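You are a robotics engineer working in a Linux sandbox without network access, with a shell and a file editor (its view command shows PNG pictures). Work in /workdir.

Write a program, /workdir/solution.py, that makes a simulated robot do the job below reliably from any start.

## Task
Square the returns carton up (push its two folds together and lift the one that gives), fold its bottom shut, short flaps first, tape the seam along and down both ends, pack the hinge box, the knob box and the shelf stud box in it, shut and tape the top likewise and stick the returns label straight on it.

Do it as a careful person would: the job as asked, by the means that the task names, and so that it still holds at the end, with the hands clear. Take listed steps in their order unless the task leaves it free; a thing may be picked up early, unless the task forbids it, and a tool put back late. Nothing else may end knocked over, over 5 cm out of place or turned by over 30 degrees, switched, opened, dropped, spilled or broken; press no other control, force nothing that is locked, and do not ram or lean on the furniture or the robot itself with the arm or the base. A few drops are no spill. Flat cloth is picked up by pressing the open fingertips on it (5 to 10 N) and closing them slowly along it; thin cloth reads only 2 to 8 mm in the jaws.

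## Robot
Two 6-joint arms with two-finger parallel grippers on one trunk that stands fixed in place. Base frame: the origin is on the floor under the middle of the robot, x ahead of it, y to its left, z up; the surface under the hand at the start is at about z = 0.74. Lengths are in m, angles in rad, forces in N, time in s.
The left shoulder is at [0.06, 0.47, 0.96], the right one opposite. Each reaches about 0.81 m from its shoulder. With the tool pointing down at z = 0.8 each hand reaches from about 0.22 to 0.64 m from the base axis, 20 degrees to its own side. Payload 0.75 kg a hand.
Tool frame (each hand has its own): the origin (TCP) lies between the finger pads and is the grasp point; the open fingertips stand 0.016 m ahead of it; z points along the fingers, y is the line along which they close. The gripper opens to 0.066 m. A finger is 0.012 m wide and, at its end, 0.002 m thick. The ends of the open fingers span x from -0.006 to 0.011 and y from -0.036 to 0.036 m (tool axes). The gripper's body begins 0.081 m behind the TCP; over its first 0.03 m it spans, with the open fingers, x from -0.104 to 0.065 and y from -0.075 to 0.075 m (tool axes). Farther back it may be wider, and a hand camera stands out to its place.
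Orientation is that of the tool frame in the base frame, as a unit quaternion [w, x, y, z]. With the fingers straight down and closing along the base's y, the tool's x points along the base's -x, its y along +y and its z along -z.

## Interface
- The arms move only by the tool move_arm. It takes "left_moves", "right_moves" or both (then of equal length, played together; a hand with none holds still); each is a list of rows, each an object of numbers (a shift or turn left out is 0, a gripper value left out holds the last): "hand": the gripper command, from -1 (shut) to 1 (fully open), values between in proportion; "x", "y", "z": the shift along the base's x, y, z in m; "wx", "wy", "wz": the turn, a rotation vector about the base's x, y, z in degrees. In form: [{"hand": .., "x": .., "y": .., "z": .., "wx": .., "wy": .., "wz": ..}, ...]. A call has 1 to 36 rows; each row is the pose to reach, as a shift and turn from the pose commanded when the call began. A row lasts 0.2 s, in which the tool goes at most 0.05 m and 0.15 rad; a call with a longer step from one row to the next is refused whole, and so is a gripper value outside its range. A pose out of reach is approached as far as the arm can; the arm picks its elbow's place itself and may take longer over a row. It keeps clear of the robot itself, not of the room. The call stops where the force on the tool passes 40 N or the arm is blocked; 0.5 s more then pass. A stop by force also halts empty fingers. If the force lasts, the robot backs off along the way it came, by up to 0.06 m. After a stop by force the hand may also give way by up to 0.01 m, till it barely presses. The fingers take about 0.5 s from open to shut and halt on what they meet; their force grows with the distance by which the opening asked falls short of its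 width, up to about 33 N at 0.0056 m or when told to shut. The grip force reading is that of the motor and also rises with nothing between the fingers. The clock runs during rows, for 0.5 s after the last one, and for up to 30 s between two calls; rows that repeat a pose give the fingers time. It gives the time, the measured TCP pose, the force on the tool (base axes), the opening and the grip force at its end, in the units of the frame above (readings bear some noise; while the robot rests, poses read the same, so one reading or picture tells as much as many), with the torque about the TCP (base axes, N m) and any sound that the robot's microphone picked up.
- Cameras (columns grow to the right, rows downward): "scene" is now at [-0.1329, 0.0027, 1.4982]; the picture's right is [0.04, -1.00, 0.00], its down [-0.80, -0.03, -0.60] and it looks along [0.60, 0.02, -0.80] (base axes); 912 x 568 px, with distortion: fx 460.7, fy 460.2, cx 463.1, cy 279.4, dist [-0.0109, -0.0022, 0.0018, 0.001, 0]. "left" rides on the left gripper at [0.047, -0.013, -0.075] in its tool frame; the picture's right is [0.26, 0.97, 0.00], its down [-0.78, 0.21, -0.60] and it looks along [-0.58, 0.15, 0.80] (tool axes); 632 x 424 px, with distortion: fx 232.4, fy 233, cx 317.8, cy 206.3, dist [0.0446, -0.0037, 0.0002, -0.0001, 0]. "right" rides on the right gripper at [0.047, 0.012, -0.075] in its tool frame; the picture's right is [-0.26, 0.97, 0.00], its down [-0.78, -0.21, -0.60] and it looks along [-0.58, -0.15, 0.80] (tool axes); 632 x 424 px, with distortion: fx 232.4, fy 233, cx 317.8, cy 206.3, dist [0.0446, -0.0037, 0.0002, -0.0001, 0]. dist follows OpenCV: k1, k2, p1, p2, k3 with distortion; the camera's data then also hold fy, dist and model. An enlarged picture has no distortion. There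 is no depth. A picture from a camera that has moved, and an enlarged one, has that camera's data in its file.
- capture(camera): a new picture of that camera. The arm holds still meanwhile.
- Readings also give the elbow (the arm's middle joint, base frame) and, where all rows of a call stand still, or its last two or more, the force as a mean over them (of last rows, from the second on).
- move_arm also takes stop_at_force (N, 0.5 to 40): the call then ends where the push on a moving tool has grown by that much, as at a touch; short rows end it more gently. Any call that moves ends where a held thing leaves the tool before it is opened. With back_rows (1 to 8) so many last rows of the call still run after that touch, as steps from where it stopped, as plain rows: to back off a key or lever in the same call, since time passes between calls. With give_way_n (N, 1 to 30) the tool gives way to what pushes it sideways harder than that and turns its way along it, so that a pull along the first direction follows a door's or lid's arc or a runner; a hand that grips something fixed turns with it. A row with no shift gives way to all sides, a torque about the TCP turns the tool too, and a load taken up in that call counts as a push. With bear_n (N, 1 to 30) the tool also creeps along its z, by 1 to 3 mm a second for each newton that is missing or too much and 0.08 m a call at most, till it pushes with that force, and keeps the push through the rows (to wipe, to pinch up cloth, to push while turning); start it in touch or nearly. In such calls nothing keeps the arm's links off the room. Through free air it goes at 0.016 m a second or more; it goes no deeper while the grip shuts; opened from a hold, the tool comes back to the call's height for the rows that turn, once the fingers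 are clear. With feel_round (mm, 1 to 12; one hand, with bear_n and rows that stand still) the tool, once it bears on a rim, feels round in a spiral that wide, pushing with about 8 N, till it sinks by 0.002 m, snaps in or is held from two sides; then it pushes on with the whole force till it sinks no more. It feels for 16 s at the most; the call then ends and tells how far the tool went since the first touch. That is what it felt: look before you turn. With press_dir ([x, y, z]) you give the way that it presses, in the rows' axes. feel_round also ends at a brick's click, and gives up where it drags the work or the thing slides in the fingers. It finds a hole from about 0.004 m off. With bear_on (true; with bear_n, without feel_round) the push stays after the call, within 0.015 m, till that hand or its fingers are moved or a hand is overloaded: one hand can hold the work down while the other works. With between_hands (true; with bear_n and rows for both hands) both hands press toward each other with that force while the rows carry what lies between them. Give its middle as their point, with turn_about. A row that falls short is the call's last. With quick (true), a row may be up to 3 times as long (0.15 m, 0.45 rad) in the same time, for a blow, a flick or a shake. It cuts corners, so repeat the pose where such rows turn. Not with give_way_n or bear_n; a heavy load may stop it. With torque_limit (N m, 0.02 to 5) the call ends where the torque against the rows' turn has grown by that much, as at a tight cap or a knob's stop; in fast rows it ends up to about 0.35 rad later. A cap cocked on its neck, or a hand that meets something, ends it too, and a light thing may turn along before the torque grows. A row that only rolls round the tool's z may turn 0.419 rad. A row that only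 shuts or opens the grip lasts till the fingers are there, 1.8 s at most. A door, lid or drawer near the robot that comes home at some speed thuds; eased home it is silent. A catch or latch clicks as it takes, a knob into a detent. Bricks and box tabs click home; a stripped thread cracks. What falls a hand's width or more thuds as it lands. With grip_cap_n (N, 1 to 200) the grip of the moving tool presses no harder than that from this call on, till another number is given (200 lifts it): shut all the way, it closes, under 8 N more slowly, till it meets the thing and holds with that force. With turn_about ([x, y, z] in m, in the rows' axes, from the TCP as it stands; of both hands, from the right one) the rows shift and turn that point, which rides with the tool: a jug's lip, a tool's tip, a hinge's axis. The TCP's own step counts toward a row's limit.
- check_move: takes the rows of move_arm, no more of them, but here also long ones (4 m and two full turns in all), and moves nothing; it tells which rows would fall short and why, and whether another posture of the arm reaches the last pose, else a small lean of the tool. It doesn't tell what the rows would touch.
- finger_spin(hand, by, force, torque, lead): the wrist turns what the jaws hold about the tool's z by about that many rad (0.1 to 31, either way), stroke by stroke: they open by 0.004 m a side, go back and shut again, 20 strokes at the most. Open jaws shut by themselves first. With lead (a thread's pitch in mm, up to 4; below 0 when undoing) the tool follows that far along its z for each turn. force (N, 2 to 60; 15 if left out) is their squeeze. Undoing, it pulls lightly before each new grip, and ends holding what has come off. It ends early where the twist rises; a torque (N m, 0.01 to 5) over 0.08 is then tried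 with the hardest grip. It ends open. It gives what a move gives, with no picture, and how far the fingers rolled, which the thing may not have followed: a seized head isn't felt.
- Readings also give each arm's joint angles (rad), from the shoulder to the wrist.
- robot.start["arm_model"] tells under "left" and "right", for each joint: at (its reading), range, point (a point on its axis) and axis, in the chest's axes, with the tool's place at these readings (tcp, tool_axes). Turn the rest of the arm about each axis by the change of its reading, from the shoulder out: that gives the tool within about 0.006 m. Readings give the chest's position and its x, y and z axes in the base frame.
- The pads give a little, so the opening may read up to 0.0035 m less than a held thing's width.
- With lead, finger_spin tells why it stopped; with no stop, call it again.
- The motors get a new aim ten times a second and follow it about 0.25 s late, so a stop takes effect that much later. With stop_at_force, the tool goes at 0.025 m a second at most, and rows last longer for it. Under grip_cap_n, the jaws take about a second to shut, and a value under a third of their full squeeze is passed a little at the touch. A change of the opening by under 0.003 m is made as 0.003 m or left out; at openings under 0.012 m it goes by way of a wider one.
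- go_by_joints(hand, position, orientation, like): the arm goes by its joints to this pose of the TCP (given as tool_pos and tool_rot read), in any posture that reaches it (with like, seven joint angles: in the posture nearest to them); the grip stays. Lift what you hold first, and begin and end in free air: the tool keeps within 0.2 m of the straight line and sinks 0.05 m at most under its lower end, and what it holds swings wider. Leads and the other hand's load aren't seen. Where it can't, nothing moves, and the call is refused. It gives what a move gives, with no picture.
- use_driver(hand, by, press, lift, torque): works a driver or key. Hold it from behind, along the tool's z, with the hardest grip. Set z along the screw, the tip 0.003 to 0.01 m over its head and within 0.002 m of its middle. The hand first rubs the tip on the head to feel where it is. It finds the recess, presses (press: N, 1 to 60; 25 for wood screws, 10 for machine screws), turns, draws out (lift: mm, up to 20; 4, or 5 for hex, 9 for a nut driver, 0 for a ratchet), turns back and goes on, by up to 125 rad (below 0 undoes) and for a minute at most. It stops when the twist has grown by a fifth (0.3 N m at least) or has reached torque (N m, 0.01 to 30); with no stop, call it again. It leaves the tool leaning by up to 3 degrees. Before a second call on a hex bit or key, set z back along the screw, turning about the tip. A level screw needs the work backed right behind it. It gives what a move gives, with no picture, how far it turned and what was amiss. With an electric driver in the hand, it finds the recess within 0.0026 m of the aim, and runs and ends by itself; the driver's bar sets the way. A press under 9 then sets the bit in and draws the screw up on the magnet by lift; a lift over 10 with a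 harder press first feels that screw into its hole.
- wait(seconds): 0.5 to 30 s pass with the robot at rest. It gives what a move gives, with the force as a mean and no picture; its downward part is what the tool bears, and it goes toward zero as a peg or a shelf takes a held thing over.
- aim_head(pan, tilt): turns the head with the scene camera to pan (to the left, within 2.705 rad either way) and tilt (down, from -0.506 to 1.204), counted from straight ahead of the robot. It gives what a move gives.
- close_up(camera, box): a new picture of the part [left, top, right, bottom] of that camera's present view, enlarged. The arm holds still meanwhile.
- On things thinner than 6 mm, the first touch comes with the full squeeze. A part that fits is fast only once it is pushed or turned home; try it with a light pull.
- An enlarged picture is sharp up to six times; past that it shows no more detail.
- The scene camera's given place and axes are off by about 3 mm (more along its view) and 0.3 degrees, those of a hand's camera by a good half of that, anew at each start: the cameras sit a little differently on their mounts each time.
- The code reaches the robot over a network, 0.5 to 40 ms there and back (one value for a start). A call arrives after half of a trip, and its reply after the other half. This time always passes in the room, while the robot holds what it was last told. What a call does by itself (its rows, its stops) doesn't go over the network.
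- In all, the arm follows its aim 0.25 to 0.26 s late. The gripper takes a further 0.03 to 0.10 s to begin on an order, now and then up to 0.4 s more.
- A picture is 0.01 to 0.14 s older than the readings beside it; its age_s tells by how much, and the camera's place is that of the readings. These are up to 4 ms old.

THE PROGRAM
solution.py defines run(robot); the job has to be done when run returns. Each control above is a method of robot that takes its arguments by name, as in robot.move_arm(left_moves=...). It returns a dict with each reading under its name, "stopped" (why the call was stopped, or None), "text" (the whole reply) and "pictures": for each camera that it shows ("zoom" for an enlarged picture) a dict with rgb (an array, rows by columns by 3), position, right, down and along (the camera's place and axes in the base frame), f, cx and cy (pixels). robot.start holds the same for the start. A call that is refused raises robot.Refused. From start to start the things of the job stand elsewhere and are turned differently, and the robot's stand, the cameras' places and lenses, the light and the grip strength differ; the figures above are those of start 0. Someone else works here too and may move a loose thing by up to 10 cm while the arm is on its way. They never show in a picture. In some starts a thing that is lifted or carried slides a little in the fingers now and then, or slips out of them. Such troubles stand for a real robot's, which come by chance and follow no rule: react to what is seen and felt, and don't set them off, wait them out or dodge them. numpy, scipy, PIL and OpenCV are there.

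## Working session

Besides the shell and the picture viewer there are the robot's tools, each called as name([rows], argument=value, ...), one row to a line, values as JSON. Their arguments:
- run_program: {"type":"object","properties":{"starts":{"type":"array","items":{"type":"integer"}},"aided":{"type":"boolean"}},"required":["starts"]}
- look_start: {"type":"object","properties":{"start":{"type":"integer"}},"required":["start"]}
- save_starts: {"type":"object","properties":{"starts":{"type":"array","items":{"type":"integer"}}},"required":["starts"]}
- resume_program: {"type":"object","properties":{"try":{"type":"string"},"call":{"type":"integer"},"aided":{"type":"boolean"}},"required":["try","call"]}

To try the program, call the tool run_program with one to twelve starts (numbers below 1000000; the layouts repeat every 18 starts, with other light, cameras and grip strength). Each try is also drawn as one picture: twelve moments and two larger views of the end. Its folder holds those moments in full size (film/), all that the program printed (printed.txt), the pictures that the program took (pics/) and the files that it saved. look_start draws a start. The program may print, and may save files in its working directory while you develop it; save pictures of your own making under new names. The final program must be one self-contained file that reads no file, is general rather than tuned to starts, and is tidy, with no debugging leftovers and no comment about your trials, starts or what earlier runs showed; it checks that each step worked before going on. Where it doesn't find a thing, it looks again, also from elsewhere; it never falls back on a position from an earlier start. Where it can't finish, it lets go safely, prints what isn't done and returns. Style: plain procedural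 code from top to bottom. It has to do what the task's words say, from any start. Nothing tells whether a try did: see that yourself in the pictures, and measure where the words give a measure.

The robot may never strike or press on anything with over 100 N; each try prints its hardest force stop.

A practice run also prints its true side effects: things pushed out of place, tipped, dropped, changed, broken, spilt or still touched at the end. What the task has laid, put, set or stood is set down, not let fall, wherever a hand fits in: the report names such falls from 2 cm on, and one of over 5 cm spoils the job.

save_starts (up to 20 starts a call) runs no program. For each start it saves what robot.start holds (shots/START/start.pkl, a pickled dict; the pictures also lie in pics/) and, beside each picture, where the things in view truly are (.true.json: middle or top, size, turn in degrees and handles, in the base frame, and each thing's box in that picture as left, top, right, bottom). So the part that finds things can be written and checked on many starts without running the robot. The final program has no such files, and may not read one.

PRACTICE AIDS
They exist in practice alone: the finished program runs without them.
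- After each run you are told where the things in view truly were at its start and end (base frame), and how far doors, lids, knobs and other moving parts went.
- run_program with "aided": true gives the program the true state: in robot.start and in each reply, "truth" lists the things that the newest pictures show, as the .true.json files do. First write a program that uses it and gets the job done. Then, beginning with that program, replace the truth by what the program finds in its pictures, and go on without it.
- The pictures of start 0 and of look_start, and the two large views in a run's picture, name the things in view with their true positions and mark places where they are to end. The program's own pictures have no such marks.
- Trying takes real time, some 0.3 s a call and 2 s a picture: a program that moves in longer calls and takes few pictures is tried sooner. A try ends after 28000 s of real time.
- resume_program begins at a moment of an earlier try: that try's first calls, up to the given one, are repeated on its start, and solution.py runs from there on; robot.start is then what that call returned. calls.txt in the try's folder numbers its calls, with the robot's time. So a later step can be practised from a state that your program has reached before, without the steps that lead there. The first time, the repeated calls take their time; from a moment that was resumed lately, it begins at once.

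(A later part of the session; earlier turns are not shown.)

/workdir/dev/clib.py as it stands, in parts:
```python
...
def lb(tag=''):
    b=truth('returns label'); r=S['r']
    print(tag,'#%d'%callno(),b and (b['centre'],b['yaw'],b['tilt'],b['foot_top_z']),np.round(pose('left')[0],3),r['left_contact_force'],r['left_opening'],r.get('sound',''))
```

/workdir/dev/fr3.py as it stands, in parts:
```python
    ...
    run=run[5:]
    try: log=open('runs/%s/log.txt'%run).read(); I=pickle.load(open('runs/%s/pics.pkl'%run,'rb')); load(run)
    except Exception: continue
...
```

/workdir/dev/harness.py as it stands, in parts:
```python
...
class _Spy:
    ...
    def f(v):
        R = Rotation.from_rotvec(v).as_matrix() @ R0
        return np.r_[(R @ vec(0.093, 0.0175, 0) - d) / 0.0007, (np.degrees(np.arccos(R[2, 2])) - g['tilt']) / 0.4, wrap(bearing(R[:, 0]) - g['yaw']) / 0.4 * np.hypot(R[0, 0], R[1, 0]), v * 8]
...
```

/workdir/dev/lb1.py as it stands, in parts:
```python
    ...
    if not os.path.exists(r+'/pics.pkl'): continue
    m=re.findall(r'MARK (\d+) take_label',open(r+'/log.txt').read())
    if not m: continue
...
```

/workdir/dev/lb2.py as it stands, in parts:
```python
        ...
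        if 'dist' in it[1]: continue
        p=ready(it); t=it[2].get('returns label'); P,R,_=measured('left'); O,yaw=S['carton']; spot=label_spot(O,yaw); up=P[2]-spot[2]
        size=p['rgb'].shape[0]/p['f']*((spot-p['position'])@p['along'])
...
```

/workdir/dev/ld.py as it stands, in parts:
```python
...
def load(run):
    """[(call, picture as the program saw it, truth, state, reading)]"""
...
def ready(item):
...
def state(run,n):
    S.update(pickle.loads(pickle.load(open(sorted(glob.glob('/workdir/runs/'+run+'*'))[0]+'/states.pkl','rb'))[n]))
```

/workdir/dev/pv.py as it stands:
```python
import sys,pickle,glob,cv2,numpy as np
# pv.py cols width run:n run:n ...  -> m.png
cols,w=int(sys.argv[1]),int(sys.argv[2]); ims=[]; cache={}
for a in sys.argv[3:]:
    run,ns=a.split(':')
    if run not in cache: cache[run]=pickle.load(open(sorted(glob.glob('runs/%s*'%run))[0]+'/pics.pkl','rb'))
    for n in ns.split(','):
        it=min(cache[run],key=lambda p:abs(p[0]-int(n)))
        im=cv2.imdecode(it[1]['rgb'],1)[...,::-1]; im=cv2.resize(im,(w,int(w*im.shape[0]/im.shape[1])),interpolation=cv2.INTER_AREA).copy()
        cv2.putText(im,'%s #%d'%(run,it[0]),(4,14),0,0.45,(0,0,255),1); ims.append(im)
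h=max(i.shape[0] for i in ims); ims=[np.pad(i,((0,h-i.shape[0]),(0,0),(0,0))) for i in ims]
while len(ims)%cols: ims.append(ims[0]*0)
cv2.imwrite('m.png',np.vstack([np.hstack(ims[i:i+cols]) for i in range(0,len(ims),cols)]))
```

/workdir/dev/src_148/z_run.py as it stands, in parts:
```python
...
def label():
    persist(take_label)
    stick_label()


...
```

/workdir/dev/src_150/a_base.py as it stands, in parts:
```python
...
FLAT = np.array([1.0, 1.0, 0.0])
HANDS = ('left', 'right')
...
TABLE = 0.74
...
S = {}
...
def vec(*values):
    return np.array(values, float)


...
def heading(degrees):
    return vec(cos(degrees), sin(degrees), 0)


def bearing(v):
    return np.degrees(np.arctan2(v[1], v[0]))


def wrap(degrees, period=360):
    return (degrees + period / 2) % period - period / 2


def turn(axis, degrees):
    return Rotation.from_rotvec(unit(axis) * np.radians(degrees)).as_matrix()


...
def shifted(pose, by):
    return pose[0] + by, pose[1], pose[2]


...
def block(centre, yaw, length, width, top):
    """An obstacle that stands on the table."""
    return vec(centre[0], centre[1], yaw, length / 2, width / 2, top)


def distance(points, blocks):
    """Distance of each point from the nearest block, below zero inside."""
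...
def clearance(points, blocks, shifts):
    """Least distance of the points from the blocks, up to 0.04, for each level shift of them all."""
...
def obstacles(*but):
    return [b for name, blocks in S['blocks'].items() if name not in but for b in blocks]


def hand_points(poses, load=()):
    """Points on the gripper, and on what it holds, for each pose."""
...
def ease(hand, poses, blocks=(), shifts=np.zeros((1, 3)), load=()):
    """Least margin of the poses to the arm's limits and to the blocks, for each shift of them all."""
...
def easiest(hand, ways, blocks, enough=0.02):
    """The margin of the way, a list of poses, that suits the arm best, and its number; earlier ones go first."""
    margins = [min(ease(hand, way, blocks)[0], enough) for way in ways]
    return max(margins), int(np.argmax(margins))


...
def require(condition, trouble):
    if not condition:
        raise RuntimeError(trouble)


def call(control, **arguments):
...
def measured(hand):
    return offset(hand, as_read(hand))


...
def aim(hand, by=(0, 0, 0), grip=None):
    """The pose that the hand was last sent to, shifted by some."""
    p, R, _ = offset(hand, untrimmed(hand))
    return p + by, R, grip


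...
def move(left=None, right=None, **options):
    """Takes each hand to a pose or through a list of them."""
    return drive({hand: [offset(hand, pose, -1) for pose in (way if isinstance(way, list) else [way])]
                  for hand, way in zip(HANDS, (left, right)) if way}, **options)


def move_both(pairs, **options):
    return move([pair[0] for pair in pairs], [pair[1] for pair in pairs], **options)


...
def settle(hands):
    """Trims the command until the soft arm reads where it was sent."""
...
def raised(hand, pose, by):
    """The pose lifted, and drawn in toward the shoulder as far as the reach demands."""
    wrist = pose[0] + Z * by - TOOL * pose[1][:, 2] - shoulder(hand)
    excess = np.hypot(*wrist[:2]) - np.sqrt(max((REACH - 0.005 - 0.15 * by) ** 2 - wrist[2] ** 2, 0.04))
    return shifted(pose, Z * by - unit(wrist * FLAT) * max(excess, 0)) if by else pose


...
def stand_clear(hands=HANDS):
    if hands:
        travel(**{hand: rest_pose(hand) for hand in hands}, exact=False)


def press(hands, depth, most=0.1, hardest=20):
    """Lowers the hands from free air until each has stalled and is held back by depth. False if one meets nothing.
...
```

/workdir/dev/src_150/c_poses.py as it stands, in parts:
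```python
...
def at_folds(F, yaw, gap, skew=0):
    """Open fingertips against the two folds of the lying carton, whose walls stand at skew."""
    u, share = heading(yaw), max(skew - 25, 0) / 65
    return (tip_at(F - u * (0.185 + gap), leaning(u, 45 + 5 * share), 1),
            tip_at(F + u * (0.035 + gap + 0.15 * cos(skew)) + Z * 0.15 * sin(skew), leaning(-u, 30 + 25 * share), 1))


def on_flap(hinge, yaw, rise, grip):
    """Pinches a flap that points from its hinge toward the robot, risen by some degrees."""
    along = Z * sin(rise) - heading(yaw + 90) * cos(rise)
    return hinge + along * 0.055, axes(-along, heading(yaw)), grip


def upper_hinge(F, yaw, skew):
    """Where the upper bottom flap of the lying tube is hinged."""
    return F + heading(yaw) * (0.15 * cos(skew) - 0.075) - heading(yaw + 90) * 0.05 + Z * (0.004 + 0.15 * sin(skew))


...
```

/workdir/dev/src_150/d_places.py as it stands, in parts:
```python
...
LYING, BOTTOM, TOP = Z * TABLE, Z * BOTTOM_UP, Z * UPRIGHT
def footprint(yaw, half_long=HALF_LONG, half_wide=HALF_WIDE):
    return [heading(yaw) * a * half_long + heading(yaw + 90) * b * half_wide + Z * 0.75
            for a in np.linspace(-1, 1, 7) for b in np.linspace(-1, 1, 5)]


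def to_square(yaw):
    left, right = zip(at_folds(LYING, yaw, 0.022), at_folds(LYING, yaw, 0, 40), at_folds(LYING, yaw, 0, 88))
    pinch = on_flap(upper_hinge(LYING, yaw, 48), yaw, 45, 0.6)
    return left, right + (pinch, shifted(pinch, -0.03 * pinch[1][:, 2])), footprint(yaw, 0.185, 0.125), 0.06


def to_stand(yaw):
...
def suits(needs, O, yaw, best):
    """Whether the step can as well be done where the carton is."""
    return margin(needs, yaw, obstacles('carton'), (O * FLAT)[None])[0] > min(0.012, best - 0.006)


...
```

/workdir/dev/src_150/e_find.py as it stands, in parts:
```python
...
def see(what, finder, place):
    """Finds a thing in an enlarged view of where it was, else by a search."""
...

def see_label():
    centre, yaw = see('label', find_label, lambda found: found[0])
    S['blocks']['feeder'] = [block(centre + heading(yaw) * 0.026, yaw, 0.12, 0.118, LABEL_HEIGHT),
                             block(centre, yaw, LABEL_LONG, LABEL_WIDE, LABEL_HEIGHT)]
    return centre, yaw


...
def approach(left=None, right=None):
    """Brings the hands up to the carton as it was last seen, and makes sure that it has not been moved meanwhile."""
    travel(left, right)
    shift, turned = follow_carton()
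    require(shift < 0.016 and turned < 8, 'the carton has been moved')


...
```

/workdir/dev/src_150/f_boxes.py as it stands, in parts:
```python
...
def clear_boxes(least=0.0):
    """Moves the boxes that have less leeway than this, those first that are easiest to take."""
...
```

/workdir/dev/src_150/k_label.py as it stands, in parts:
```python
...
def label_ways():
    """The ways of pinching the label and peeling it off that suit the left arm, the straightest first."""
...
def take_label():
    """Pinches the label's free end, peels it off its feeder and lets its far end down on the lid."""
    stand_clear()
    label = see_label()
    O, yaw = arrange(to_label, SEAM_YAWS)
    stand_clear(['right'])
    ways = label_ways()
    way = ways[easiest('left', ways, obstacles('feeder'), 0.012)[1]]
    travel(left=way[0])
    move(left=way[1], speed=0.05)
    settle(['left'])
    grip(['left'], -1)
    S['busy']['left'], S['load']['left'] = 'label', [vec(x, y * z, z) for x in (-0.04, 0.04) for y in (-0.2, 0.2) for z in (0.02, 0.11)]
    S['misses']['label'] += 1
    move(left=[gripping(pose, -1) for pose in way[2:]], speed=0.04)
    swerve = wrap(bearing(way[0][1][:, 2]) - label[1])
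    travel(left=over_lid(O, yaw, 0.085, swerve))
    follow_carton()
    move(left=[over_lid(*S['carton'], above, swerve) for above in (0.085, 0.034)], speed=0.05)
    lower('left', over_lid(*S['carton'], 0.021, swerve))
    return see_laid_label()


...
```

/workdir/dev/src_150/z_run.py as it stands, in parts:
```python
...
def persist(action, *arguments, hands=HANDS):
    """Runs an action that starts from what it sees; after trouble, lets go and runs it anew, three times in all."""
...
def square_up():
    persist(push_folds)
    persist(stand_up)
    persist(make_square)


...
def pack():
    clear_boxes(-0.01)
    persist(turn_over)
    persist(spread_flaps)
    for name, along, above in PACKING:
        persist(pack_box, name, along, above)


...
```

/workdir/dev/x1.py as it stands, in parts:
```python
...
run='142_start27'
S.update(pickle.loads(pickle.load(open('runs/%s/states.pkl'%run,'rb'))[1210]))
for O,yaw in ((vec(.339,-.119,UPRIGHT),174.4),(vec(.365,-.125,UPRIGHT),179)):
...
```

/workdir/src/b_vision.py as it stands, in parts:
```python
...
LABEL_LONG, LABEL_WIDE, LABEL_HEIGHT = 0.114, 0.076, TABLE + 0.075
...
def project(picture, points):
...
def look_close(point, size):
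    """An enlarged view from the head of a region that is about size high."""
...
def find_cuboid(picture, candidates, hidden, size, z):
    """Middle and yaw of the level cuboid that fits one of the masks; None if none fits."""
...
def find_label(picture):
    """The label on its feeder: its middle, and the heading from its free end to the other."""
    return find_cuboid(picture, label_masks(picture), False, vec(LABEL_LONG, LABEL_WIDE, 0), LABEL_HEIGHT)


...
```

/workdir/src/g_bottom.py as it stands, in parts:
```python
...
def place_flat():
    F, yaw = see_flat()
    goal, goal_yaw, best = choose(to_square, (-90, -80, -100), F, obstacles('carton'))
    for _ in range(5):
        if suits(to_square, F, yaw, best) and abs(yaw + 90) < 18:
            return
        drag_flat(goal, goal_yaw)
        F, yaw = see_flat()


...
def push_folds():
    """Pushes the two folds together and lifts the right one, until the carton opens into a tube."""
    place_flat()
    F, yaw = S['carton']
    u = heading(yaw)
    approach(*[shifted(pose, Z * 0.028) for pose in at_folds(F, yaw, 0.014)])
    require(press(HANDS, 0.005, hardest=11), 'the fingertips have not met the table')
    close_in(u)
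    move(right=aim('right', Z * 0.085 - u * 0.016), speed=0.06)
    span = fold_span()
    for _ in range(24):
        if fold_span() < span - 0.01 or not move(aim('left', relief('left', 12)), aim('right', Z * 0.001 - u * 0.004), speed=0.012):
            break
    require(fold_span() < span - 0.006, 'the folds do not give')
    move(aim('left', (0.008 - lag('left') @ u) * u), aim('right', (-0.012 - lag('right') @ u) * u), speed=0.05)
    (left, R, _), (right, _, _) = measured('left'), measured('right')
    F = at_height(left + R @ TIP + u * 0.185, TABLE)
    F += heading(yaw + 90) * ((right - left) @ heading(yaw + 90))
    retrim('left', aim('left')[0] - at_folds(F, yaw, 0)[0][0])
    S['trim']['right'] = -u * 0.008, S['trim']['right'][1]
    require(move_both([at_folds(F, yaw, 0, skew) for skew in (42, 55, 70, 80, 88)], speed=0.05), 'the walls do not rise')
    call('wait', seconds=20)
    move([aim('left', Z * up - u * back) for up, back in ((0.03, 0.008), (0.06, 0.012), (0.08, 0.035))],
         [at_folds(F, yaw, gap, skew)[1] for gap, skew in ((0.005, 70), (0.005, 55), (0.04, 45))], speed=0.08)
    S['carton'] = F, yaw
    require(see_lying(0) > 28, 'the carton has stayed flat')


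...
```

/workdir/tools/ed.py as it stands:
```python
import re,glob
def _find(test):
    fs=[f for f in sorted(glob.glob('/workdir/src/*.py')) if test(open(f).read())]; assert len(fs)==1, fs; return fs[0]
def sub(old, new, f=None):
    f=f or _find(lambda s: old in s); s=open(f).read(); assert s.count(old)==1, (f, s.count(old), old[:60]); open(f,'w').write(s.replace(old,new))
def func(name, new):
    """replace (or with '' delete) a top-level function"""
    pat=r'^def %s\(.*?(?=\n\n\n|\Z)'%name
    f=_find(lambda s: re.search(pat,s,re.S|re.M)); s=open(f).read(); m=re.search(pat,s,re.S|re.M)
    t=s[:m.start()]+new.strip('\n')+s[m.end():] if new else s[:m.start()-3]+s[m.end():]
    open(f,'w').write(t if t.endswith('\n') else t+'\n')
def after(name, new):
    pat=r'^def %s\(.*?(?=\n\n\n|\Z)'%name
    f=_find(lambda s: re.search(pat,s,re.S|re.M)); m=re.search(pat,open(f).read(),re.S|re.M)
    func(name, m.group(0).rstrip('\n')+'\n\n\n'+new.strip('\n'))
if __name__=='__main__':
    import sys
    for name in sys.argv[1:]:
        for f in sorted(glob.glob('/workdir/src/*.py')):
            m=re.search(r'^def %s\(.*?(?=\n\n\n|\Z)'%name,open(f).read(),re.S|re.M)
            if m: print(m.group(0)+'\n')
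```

```bash
cd /workdir && cut -c1-150 runs/152_start45/log.txt | head -24; python3 dev/pv.py 2 640 152_start45:279,323 2>&1 | tail -3
```

```text
   carton #274 [ 0.383 -0.254] -91.9 [] m0.95 err [-1.  3.] -0.7  th2.0 
    #276 l[ 0.378 -0.047  0.771] lag[25  7 16] F[  3 -14  -8] o66 r[ 0.379 -0.462  0.783] lag[ 1 -1 -7] F[1 1 2] o66
       ([0.386, 0.135, 0.777], -54.0) [ 0.385 -0.257  0.746]
    #277 l[ 0.381 -0.046  0.773] lag[34  9 22] F[-2 -9 -7] o66 r[ 0.379 -0.462  0.782] lag[ 1 -1 -7] F[0 0 2] o66
       ([0.386, 0.136, 0.777], -54.0) [ 0.385 -0.257  0.746]
   carton #278 [ 0.383 -0.253] -91.7 [] m0.97 err [-1.  4.] -0.5  th2.0 
    #279 l[ 0.383 -0.046  0.775] lag[32  9 17] F[ -1 -10  -7] o66 r[ 0.379 -0.462  0.778] lag[ 1 -1 -7] F[1 0 2] o66
       ([0.387, 0.136, 0.777], -53.0) [ 0.385 -0.257  0.746]
    #280 l[ 0.384 -0.047  0.776] lag[31  9 12] F[-2 -8 -6] o66 r[ 0.379 -0.462  0.774] lag[ 1 -1 -7] F[1 0 2] o66
       ([0.387, 0.136, 0.777], -53.0) [ 0.385 -0.257  0.746]
    #281 l[ 0.386 -0.047  0.777] lag[29  9  7] F[-2 -7 -4] o66 r[ 0.378 -0.462  0.77 ] lag[ 2 -2 -7] F[0 1 2] o66
       ([0.388, 0.136, 0.777], -53.0) [ 0.385 -0.257  0.746]
    #282 l[ 0.386 -0.047  0.777] lag[29 10  3] F[-7 -1 -2] o66 r[ 0.378 -0.462  0.765] lag[ 2 -2 -6] F[0 0 2] o66
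       ([0.388, 0.136, 0.777], -53.0) [ 0.385 -0.257  0.746]
    #283 l[ 0.388 -0.047  0.777] lag[27 10 -2] F[-6  0  3] o66 r[ 0.377 -0.462  0.761] lag[ 2 -2 -6] F[0 0 2] o66
       ([0.388, 0.136, 0.777], -53.0) [ 0.385 -0.257  0.746]
    #284 l[ 0.391 -0.047  0.777] lag[24 10 -4] F[-5 -1  4] o66 r[ 0.377 -0.462  0.76 ] lag[ 2 -2 -8] F[-5  0  9] o65
       ([0.388, 0.136, 0.777], -53.0) [ 0.385 -0.257  0.746]
    #285 l[ 0.391 -0.047  0.777] lag[24 10 -4] F[-4 -2  2] o66 r[ 0.378 -0.462  0.759] lag[  2  -1 -11] F[-6 -2 17] o65
       ([0.388, 0.136, 0.777], -53.0) [ 0.385 -0.257  0.746]
    #286 l[ 0.391 -0.047  0.777] lag[24 10 -4] F[-5 -2  3] o66 r[ 0.378 -0.462  0.759] lag[ 2 -1 -9] F[-7 -2 18] o65
       ([0.388, 0.136, 0.777], -53.0) [ 0.385 -0.257  0.746]
    #287 l[ 0.392 -0.047  0.777] lag[24 10 -4] F[-5 -2  3] o66 r[ 0.377 -0.462  0.759] lag[ 2 -1 -7] F[-5 -2 12] o65
       ([0.388, 0.136, 0.777], -53.0) [ 0.385 -0.257  0.746]
```

View /workdir/m.png

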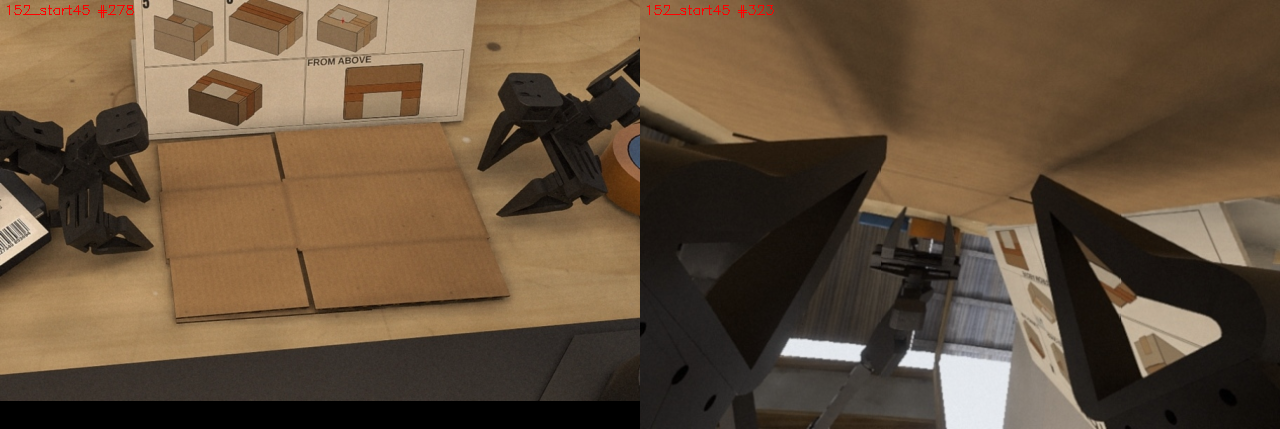

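```bash
cd /workdir && cat dev/pl3.py; python3 - <<'P'
exec(open('/workdir/dev/ld.py').read())
state('150_start45',272)
for k,v in S['blocks'].items(): print(k,[b.round(3) for b in v][:3])
for yaw in (-90,-100):
  left,right,solid,sb=to_square(yaw)
  for x in (0.34,0.36,0.38):
    for y in (-0.26,-0.28,-0.30):
        P=vec(x,y,0)[None]; f=lambda m:'%3.0f'%(m[0]*1000)
        print(yaw,x,y,'solid',f(clearance(np.array(solid),obstacles('carton'),P)),'L',[f(ease('left',[p],obstacles('carton'),P)) for p in left],'R',[f(ease('right',[p],obstacles('carton'),P)) for p in right])
P
python3 dev/pl3.py | cut -c1-200
```

```text
import pickle,time,sys
exec(''.join(open('/workdir/src/'+f).read() for f in ('a_base.py','b_vision.py','c_poses.py','d_places.py','k_label.py'))+open('dev/why.py').read())
np.set_printoptions(precision=3,suppress=True,linewidth=190)
ROBOT=[block((-0.1, 0), 0, 0.578, 1.4, 0.834)] + [block(shoulder(hand), 0, 0.14, 0.14, 1.0) for hand in HANDS]
L=pickle.load(open('dev/layouts.pkl','rb'))
def scene(l):
    c,a=l['label']; B={'robot':ROBOT,'leaflet':l['leaflet'],'feeder':[block(c+heading(a)*0.026,a,0.12,0.118,0.815),block(c,a,0.114,0.076,0.815)]}
    o,R=lying_gun(*l['gun']); y=l['gun'][2]
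    B['gun']=[block(o+R@ROLL,y,0.1,0.1,0.8),block(o+R@vec(-0.09,-0.0175,0),y,0.13,0.024,0.79),block(o+R@vec(0.11,-0.035,0),y,0.09,0.06,0.8)]
    S['gun in hand']=GUN_AS_TAKEN; S['label']=l['label']; S['misses']={'label':0,'flap':0}; S['near edge']=l['near']; S['left edge']=l['left']; S['blocks']=B
if __name__=='__main__':
  for k in map(int,sys.argv[1:]) if sys.argv[1:] else range(18):
    l=L[k]; scene(l); here=vec(*l['flat'][:2],0); s='%2d'%k; t0=time.time()
    for n,needs,yaws in (('sq',to_square,(-90,-80,-100)),('st',to_stand,[-90]),('sh',to_fold_short,[-90]),('tO',to_turn(BOTTOM_UP,False),[0]),('B',to_shut(BOTTOM_UP),SEAM_YAWS),('tB',to_turn(BOTTOM_UP,True),[0]),('P',to_pack,SEAM_YAWS),('tU',to_turn(UPRIGHT,True),[0]),('T',to_tape(UPRIGHT),SEAM_YAWS),('L',to_label,SEAM_YAWS)):
        here,yaw,m=choose(needs,yaws,here,obstacles()); s+=' %s %2.0f,%3.0f,%d:%2.0f'%(n,here[0]*100,here[1]*100,yaw,m*1000)
    print(s,'%.1fs'%(time.time()-t0))
robot [array([-0.1  ,  0.   ,  0.   ,  0.289,  0.7  ,  0.834]), array([0.06, 0.47, 0.  , 0.07, 0.07, 1.  ]), array([ 0.06, -0.47,  0.  ,  0.07,  0.07,  1.  ])]
leaflet [array([ 0.616, -0.28 , -1.295,  0.1  ,  0.228,  0.8  ]), array([ 0.636, -0.28 , -1.295,  0.1  ,  0.228,  0.87 ]), array([ 0.661, -0.281, -1.295,  0.1  ,  0.228,  0.94 ])]
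feeder [array([ 0.385,  0.134, 36.041,  0.06 ,  0.059,  0.815]), array([ 0.364,  0.119, 36.041,  0.057,  0.038,  0.815])]
gun [array([  0.391,  -0.658, -11.58 ,   0.05 ,   0.05 ,   0.798]), array([  0.263,  -0.658, -11.58 ,   0.065,   0.012,   0.798]), array([  0.455,  -0.716, -11.58 ,   0.045,   0.03 ,   0.798])]
carton [array([  0.376,  -0.251, -89.145,   0.192,   0.125,   0.753])]
shelf stud box [array([ 0.415,  0.342, 30.55 ,  0.032,  0.021,  0.768])]
hinge box [array([ 0.275,  0.303, 11.708,  0.05 ,  0.026,  0.778])]
knob box [array([ 0.534,  0.341, 84.25 ,  0.04 ,  0.022,  0.778])]
-90 0.34 -0.26 solid  26 L ['  2', ' 17', '  8'] R [' 32', ' 40', ' 40', ' -0', '  4']
-90 0.34 -0.28 solid  26 L [' 15', ' 18', '  8'] R [' 13', ' 40', ' 40', '-18', '-13']
-90 0.34 -0.3 solid  26 L [' 21', ' 23', ' 12'] R [' -7', ' 40', ' 40', '-35', '-30']
-90 0.36 -0.26 solid  27 L ['  3', ' 18', '  8'] R [' 35', ' 40', ' 40', '  5', '  8']
-90 0.36 -0.28 solid  27 L [' 18', ' 21', '  9'] R [' 17', ' 40', ' 40', '-12', ' -9']
-90 0.36 -0.3 solid  26 L [' 23', ' 31', ' 23'] R [' -3', ' 40', ' 40', '-28', '-25']
-90 0.38 -0.26 solid   7 L ['  6', ' 18', '  8'] R [' 31', ' 40', ' 40', ' 13', ' 14']
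-90 0.38 -0.28 solid   7 L [' 21', ' 18', '  8'] R [' 11', ' 40', ' 40', ' -4', ' -3']
-90 0.38 -0.3 solid   6 L [' 21', ' 23', ' 12'] R [' -4', ' 40', ' 40', '-20', '-19']
-100 0.34 -0.26 solid  -4 L [' -3', ' 16', '  8'] R [' 26', ' 40', ' 40', ' 36', ' 40']
-100 0.34 -0.28 solid  -4 L [' 14', ' 18', '  8'] R [' 26', ' 40', ' 40', ' 18', ' 26']
-100 0.34 -0.3 solid  -4 L [' 21', ' 17', ' 14'] R [' 16', ' 40', ' 40', ' -0', '  8']
-100 0.36 -0.26 solid   5 L [' -5', ' 13', '  8'] R [' 37', ' 40', ' 40', ' 40', ' 40']
-100 0.36 -0.28 solid   4 L [' 12', ' 18', '  8'] R [' 24', ' 40', ' 40', ' 23', ' 29']
-100 0.36 -0.3 solid   4 L [' 18', ' 10', ' 10'] R [' 19', ' 40', ' 40', '  5', ' 12']
-100 0.38 -0.26 solid -15 L ['  2', ' 17', '  8'] R [' 31', ' 40', ' 40', ' 40', ' 40']
-100 0.38 -0.28 solid -15 L [' 14', ' 11', '  9'] R [' 11', ' 40', ' 40', ' 30', ' 34']
-100 0.38 -0.3 solid -16 L [' 10', '  0', '  1'] R [' -0', ' 40', ' 40', ' 13', ' 17']
 0 sq 37,-21,-90:33 st 36,-21,-90:27 sh 35, -6,-90:25 tO 39, -6,0:29 B 39, -6,-20:40 tB 39, -5,0:25 P 36, -5,10:17 tU 43, -1,0:14 T 43, -1,-20:33 L 43, -1,-20:40 3.2s
 1 sq 39,-19,-90:26 st 39,-19,-90:29 sh 36, -5,-90:29 tO 39, -5,0:29 B 39, -5,-20:39 tB 39, -5,0:25 P 36, -5,10:17 tU 43,  0,0:16 T 40,  0,-20:28 L 42,  0,-20:33 2.7s
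 2 sq 41, -9,-90:25 st 41, -9,-90:25 sh 42, -1,-90:25 tO 44,  0,0:25 B 44,  0,-20:30 tB 43,  0,0:20 P 43,  1,-10:13 tU 44,  0,0:18 T 44,  0,-20:38 L 44,  0,-20:40 2.9s
 3 sq 36, -3,-80: 6 st 35, -3,-90:28 sh 35, -3,-90:25 tO 38, -1,0:25 B 38, -1,-20:28 tB 40, -1,0:26 P 41,  4,-10:10 tU 42,  1,0:12 T 39,  1,-20:30 L 42,  1,-20:33 2.8s
 4 sq 39,-19,-90:33 st 40,-18,-90:25 sh 41, -2,-90:25 tO 43, -2,0:27 B 43, -2,-20:30 tB 42, -1,0:20 P 43,  1,-10:13 tU 44,  0,0:18 T 44,  0,-20:38 L 44,  0,-20:40 2.8s
 5 sq 43,-19,-90:26 st 41,-18,-90:26 sh 41, -2,-90:25 tO 43, -2,0:27 B 43, -2,-20:30 tB 42, -1,0:20 P 43,  1,-10:13 tU 43,  0,0:16 T 43,  0,-20:33 L 42,  0,-20:26 3.0s
 6 sq 36, -3,-90:25 st 36, -4,-90:29 sh 37, -4,-90:30 tO 39, -4,0:29 B 39, -4,-20:35 tB 39, -4,0:25 P 43,  1,-10:13 tU 44,  0,0:18 T 44,  0,-20:38 L 44,  0,-20:40 2.9s
 7 sq 47,-21,-90:27 st 45,-15,-90:25 sh 46,  1,-90:25 tO 46,  0,0: 7 B 46,  0,-20:15 tB 45,  0,0: 2 P 43,  1,-10:13 tU 44,  0,0:18 T 44,  0,-20:25 L 44, -8,-20:25 3.0s
 8 sq 39,-21,-90:40 st 38,-20,-90:26 sh 36, -5,-90:25 tO 39, -5,0:29 B 39, -5,-20:39 tB 39, -5,0:25 P 36, -5,10:17 tU 42, -4,0:10 T 42, -4,-20:30 L 42, -6,-20:26 3.1s
 9 sq 36,-29,-100: 8 st 34,-22,-90:25 sh 35, -7,-90:14 tO 37, -8,0:-10 B 36,-10,-30:12 tB 36,-11,0:11 P 34, -5,10: 6 tU 36,-13,0: 4 T 34,-11,-30: 6 L 38,-11,-30: 7 2.9s
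10 sq 37,-20,-80:17 st 37,-20,-90:31 sh 35, -7,-90:16 tO 40, -9,0:18 B 40, -9,-20:28 tB 36, -9,0:20 P 36, -5,10:17 tU 40, -9,0: 6 T 40, -9,-20:30 L 42, -9,-20:33 3.0s
11 sq 39,-20,-90:28 st 38,-20,-90:26 sh 36, -5,-90:29 tO 39, -5,0:29 B 39, -5,-20:39 tB 39, -5,0:25 P 36, -5,10:17 tU 42, -3,0:10 T 42, -3,-20:30 L 42, -8,-20:26 3.2s
12 sq 47,-26,-80:28 st 41,-18,-90:26 sh 41, -2,-90:25 tO 41,-10,0: 7 B 43,-10,-10:27 tB 40, -8,0:-0 P 38, -5,0: 4 tU 40, -9,0: 6 T 40, -9,-20:30 L 42,-15,-20:28 3.1s
13 sq 36,-19,-80:16 st 36,-19,-90:40 sh 34, -7,-90:20 tO 40, -9,0:18 B 40, -9,-20:28 tB 36, -9,0:21 P 36, -5,10:17 tU 40, -9,0: 6 T 40, -9,-20:30 L 42, -9,-20:33 3.2s
14 sq 37,-14,-80:17 st 37,-14,-90:40 sh 36, -5,-90:29 tO 39, -5,0:29 B 39, -5,-20:39 tB 39, -5,0:25 P 36, -5,10:17 tU 42, -5,0: 9 T 41, -5,-20:30 L 42, -5,-20:33 3.2s
15 sq 45, -9,-90:26 st 43,-11,-90:28 sh 41, -2,-90:30 tO 42, -2,0:25 B 42, -2,-20:25 tB 42,  0,0:25 P 43,  1,-10:13 tU 44,  0,0:18 T 44,  0,-20:38 L 44,  0,-20:40 3.1s
16 sq 33, -9,-90:16 st 35, -9,-90:30 sh 36, -5,-90:29 tO 38, -5,0:23 B 38, -5,-20:35 tB 38, -7,0:25 P 36, -5,10:17 tU 41, -7,0: 7 T 41, -7,-20:30 L 42, -7,-20:33 3.0s
17 sq 40,-23,-90:26 st 41,-18,-90:26 sh 42, -1,-90:30 tO 43, -1,0:25 B 43, -1,-20:25 tB 43,  0,0:20 P 43,  1,-10:13 tU 44,  0,0:18 T 44,  0,-20:38 L 44,  0,-20:29 3.0s
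```

```bash
cd /workdir && PYTHONPATH=tools python3 - <<'P'
from ed import *
func('to_square','''def to_square(yaw):
    left, right = zip(at_folds(LYING - heading(yaw) * 0.006, yaw, 0.026), at_folds(LYING, yaw, 0, 40))
    pinch = on_flap(upper_hinge(LYING, yaw, 48), yaw, 45, 0.6)
    return (left, right + (at_folds(LYING, yaw, 0, 88)[1], pinch, shifted(pinch, -0.03 * pinch[1][:, 2])),
            footprint(yaw, 0.18, 0.117), 0.06)
''')
sub("""        if suits(to_square, F, yaw, best) and abs(yaw + 90) < 18:
""","""        if (suits(to_square, F, yaw, best) and abs(yaw + 90) < 18
                or np.linalg.norm(goal - F * FLAT) < 0.006 and abs(goal_yaw - yaw) < 2):
""")
sub("""    approach(*[shifted(pose, Z * 0.028) for pose in at_folds(F, yaw, 0.014)])
    require(press(HANDS, 0.005, hardest=11), 'the fingertips have not met the table')
""","""    approach(*[raised(hand, pose, 0.085) for hand, pose in zip(HANDS, at_folds(F, yaw, 0.014))])
    move_both([at_folds(F + Z * 0.028, yaw, 0.014)], speed=0.1)
    settle(HANDS)
    require(press(HANDS, 0.005, hardest=11) and measured('left')[0][2] < TABLE + 0.026, 'the fingertips have not met the table')
""")
sub("""    call('wait', seconds=20)
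    move([aim('left', Z * up - u * back) for up, back in ((0.03, 0.008), (0.06, 0.012), (0.08, 0.035))],
""","""    if distance(hand_points([measured('left')]), obstacles('carton')).min() < 0.025:
        F, by = F + u * 0.025, u * 0.025
        move([aim('left', Z * 0.01), aim('left', Z * 0.012 + by)], [aim('right'), aim('right', by)], speed=0.04)
    call('wait', seconds=20)
    move([aim('left', Z * up - u * back) for up, back in ((0.03, 0.008), (0.07, 0.012), (0.1, 0.03))],
""")
after('see_label','''def follow_label():
    """Notes where the label and its feeder are now, if they are in sight."""
    found = find_label(look_close(S['label'][0], 0.3))
    if found and np.linalg.norm(found[0] - S['label'][0]) > 0.008:
        stand_clear(['left'])
        see_label()
''')
sub("""    persist(stand_up)
""","""    persist(stand_up)
    follow_label()
""")
sub("""    clear_boxes(-0.01)
""","""    follow_label()
    clear_boxes(-0.01)
""")
P
python3 tools/ed.py find_label find_cuboid find_laid_label; python3 dev/pl3.py | cut -c1-42
```

```text
def find_label(picture):
    """The label on its feeder: its middle, and the heading from its free end to the other."""
    return find_cuboid(picture, label_masks(picture), False, vec(LABEL_LONG, LABEL_WIDE, 0), LABEL_HEIGHT)

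def find_cuboid(picture, candidates, hidden, size, z):
    """Middle and yaw of the level cuboid that fits one of the masks; None if none fits."""
    parts = lambda x, y, yaw: [cuboid(vec(x, y, z), turn(Z, yaw), size)]
    for mask in map(hull, candidates):
        x, y, _ = on_level(picture, middle_of(mask), z)
        if on_table((x, y)) and 0.45 < mask.sum() / max(draw(picture, parts(x, y, 45)).sum(), 1) < 1.6:
            values, match = fit(picture, [(mask, hidden, parts)],
                                [(x, y, yaw) for yaw in range(-90, 90, 12)], (0.005, 0.005, 8))
            if match > 0.7:
                return vec(values[0], values[1], z), wrap(values[2], 180)

def find_laid_label(picture, spot, yaw, lifted=0.0):
    """Middle and heading of the label that lies on the carton around a spot, with its near end lifted by some."""
    strip = np.array([[(LABEL_LONG * along, LABEL_WIDE * across, lifted * (along < 0)) for along in ends for across in (-0.5, 0.5)]
                      for ends in ((-0.5, 0), (0, 0.5))])
    parts = lambda x, y, yaw: strip @ turn(Z, yaw).T + (x, y, spot[2])
    paper = paper_near(picture, spot, 0.16)
    for mask in map(hull, paper and [np.any(paper, axis=0)] + paper):
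        x, y, _ = on_level(picture, middle_of(mask), spot[2])
        (x, y, lies), match = fit(picture, [(mask & ~picture['card'], picture['dark'], parts)],
                                  [(x, y, yaw + off) for off in range(-60, 61, 12)], (0.005, 0.005, 8))
        if match > 0.7 and mask.sum() > 0.4 * draw(picture, parts(x, y, lies)).sum():
            return vec(x, y, spot[2]), lies

 0 sq 37,-21,-90:32 st 36,-21,-90:27 sh 35
 1 sq 42,-19,-100:25 st 41,-18,-90:26 sh 3
 2 sq 42, -9,-90:26 st 42,-10,-90:29 sh 42
 3 sq 35, -2,-80:12 st 35, -3,-90:28 sh 35
 4 sq 39,-20,-90:25 st 40,-18,-90:25 sh 41
 5 sq 42,-20,-90:26 st 41,-18,-90:26 sh 41
 6 sq 35, -4,-90:25 st 36, -4,-90:29 sh 37
 7 sq 47,-21,-90:27 st 45,-15,-90:25 sh 46
 8 sq 39,-21,-90:40 st 38,-20,-90:26 sh 36
 9 sq 36,-29,-100:13 st 34,-22,-90:25 sh 3
10 sq 36,-19,-80:25 st 36,-19,-90:40 sh 35
11 sq 38,-21,-90:26 st 38,-20,-90:26 sh 36
12 sq 47,-26,-80:28 st 41,-18,-90:26 sh 41
13 sq 36,-18,-80:24 st 36,-18,-90:40 sh 34
14 sq 36,-14,-80:25 st 36,-14,-90:40 sh 36
15 sq 43,-10,-90:27 st 42,-10,-90:29 sh 41
16 sq 33, -8,-90:24 st 35, -8,-90:30 sh 36
17 sq 40,-23,-90:27 st 41,-18,-90:26 sh 42
```

```bash
cd /workdir && PYTHONPATH=tools python3 - <<'P'
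from ed import *
sub("def find_cuboid(picture, candidates, hidden, size, z):","def find_cuboid(picture, candidates, hidden, size, z, least=0.7):")
sub("""            if match > 0.7:
                return vec(values[0], values[1], z)""","""            if match > least:
                return vec(values[0], values[1], z)""")
sub("def find_label(picture):","def find_label(picture, least=0.7):")
sub("vec(LABEL_LONG, LABEL_WIDE, 0), LABEL_HEIGHT)","vec(LABEL_LONG, LABEL_WIDE, 0), LABEL_HEIGHT, least)")
func('follow_label','')
func('see_label','''def note_label(centre, yaw):
    S['label'] = centre, yaw
    S['blocks']['feeder'] = [block(centre + heading(yaw) * 0.026, yaw, 0.12, 0.118, LABEL_HEIGHT),
                             block(centre, yaw, LABEL_LONG, LABEL_WIDE, LABEL_HEIGHT)]


def see_label():
    note_label(*see('label', find_label, lambda found: found[0]))


def follow_label():
    """Notes where the label and its feeder are now, if all of the label is in sight."""
    note_label(*find_label(look_close(S['label'][0], 0.3), 0.92) or S['label'])
''')
sub("    label = see_label()\n","    see_label()\n")
sub("- label[1])","- S['label'][1])")
P
cat > dev/lb3.py <<'P'
exec(open('/workdir/dev/ld.py').read())
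import os
tiles=[]; D=[]
for run in sorted(glob.glob('runs/1[345]*_start*')):
    run=run[5:]
    try: log=open('runs/%s/log.txt'%run).read(); n=int(re.findall(r'MARK (\d+) take_label',log)[-1]); L=load(run)
    except Exception: continue
    if run[:3] not in ('138','142','147','150'): continue
    for it in L:
        if n-14<it[0]<=n and it[4]['left_opening']<0.003 and 'returns label' in it[2]:
            p=ready(it); P,R,_=measured('left')
            if P[2]>0.9:
                t=it[2]['returns label']; st=pickle.loads(pickle.load(open('runs/%s/states.pkl'%run,'rb'))[n]); S.update({k:st[k] for k in ('label','blocks')}); S['misses']={'label':0}
                ws=label_ways(); w=ws[easiest('left', ws, obstacles('feeder'), 0.012)[1]]; z=w[0][1][:,2]
                print(run,it[0],'swerve %.0f pitch %.0f'%(wrap(bearing(z)-S['label'][1]),np.degrees(np.arcsin(-z[2]))),'hand %.1f label %.0f diff %.1f carton %.1f'%(bearing(R[:,2]),t['yaw']+90,bearing(R[:,2])-t['yaw']-90,S['carton'][1]),t.get('tilt'),np.round((t['centre']-P)@turn(Z,t['yaw']+90)*1000))
                D.append((run,it)); c=project(p,P+heading(t['yaw']+90)*0.03).astype(int); im=cv2.resize(np.ascontiguousarray(p['rgb'][max(c[1]-50,0):c[1]+50,c[0]-60:c[0]+60,::-1]),(300,250),interpolation=cv2.INTER_CUBIC); cv2.putText(im,run,(2,12),0,0.5,(0,0,255)); tiles.append(im)
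pickle.dump(D,open('dev/lb3.pkl','wb'))
tiles=tiles[-18:]
cv2.imwrite('m.png',np.vstack([np.hstack(tiles[i:i+6]) for i in range(0,len(tiles)//6*6,6)]))
P
python3 dev/lb3.py
```

```text
138_start10 1365 swerve 0 pitch 45 hand -19.1 label -16 diff -3.1 carton -19.2 35 [ 50.   3. -33.]
138_start11 1247 swerve 0 pitch 45 hand -18.7 label -17 diff -1.7 carton -18.5 34 [ 52.   2. -29.]
138_start13 1466 swerve 0 pitch 45 hand -20.2 label -20 diff -0.2 carton -20.0 34 [ 50.   0. -27.]
138_start15 1257 swerve 0 pitch 25 hand -18.2 label -18 diff -0.2 carton -17.8 35 [ 52.  -1. -29.]
138_start2 1666 swerve 0 pitch 35 hand -18.9 label -19 diff 0.1 carton -18.6 35 [ 51.   2. -32.]
138_start4 1330 swerve 15 pitch 45 hand -2.1 label -5 diff 2.9 carton -17.1 35 [ 57.   6. -30.]
138_start6 1258 swerve 0 pitch 25 hand -15.3 label -14 diff -1.3 carton -15.3 35 [ 43.  -2. -31.]
138_start7 1417 swerve -15 pitch 45 hand -41.0 label -26 diff -15.0 carton -25.8 35 [ 37.   3. -29.]
142_start2 1336 swerve 0 pitch 35 hand -19.0 label -19 diff 0.0 carton -18.7 33 [ 52.   3. -30.]
142_start32 1433 swerve 0 pitch 45 hand -18.5 label -17 diff -1.5 carton -18.7 34 [ 54.   1. -30.]
142_start35 1355 swerve -15 pitch 45 hand -34.7 label -25 diff -9.7 carton -19.9 34 [ 52.   5. -29.]
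142_start36 1200 swerve -15 pitch 25 hand -35.7 label -26 diff -9.7 carton -21.3 35 [ 54.   6. -31.]
142_start37 1561 swerve 0 pitch 45 hand -15.3 label -17 diff 1.7 carton -14.9 35 [ 54.   1. -31.]
142_start8 1349 swerve 0 pitch 45 hand -20.2 label -19 diff -1.2 carton -19.3 33 [ 47.   2. -29.]
147_start12 1431 swerve 0 pitch 45 hand -18.9 label -17 diff -1.9 carton -18.9 35 [ 54.   6. -28.]
147_start3 1408 swerve 0 pitch 45 hand -20.3 label -19 diff -1.3 carton -20.0 34 [ 56.  -0. -32.]
147_start30 1498 swerve 0 pitch 45 hand -20.5 label -19 diff -1.5 carton -20.3 34 [ 53.   5. -28.]
147_start34 1389 swerve 0 pitch 45 hand -20.1 label -20 diff -0.1 carton -20.3 35 [ 47.   7. -30.]
147_start35 1333 swerve 0 pitch 45 hand -17.4 label -16 diff -1.4 carton -17.0 35 [ 53.   5. -28.]
147_start40 1430 swerve 0 pitch 25 hand -17.2 label -19 diff 1.8 carton -17.2 37 [ 52.   5. -32.]
147_start50 1390 swerve 0 pitch 45 hand -18.3 label -16 diff -2.3 carton -18.0 33 [ 56.   2. -29.]
147_start55 1315 swerve 0 pitch 45 hand -18.2 label -18 diff -0.2 carton -18.0 35 [ 52.  -0. -30.]
147_start9 1616 swerve 0 pitch 45 hand -17.9 label 16 diff -33.9 carton -17.7 0 [  17.  139. -117.]
150_start27 1681 swerve 0 pitch 45 hand -18.4 label -20 diff 1.6 carton -18.6 36 [ 45.  22. -32.]
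150_start41 2185 swerve 0 pitch 45 hand -17.6 label -17 diff -0.6 carton -17.5 35 [ 49.  -2. -29.]
150_start42 1311 swerve 0 pitch 25 hand -18.5 label -18 diff -0.5 carton -18.7 35 [ 44.  -2. -30.]
150_start43 1641 swerve -15 pitch 45 hand -33.6 label -23 diff -10.6 carton -18.7 33 [ 45.   5. -30.]
150_start47 1226 swerve 0 pitch 45 hand -22.6 label -21 diff -1.6 carton -22.7 34 [ 51.   5. -28.]
150_start53 1399 swerve -15 pitch 45 hand -34.2 label -26 diff -8.2 carton -19.2 35 [ 54.   5. -28.]
150_start58 1369 swerve 15 pitch 45 hand -3.4 label -6 diff 2.6 carton -18.8 35 [ 56.   9. -32.]
150_start62 1389 swerve 0 pitch 45 hand -22.9 label -20 diff -2.9 carton -23.3 35 [ 46.   3. -31.]
150_start63 1667 swerve 0 pitch 45 hand -24.5 label -27 diff 2.5 carton -24.1 33 [ 51.  14. -28.]
```

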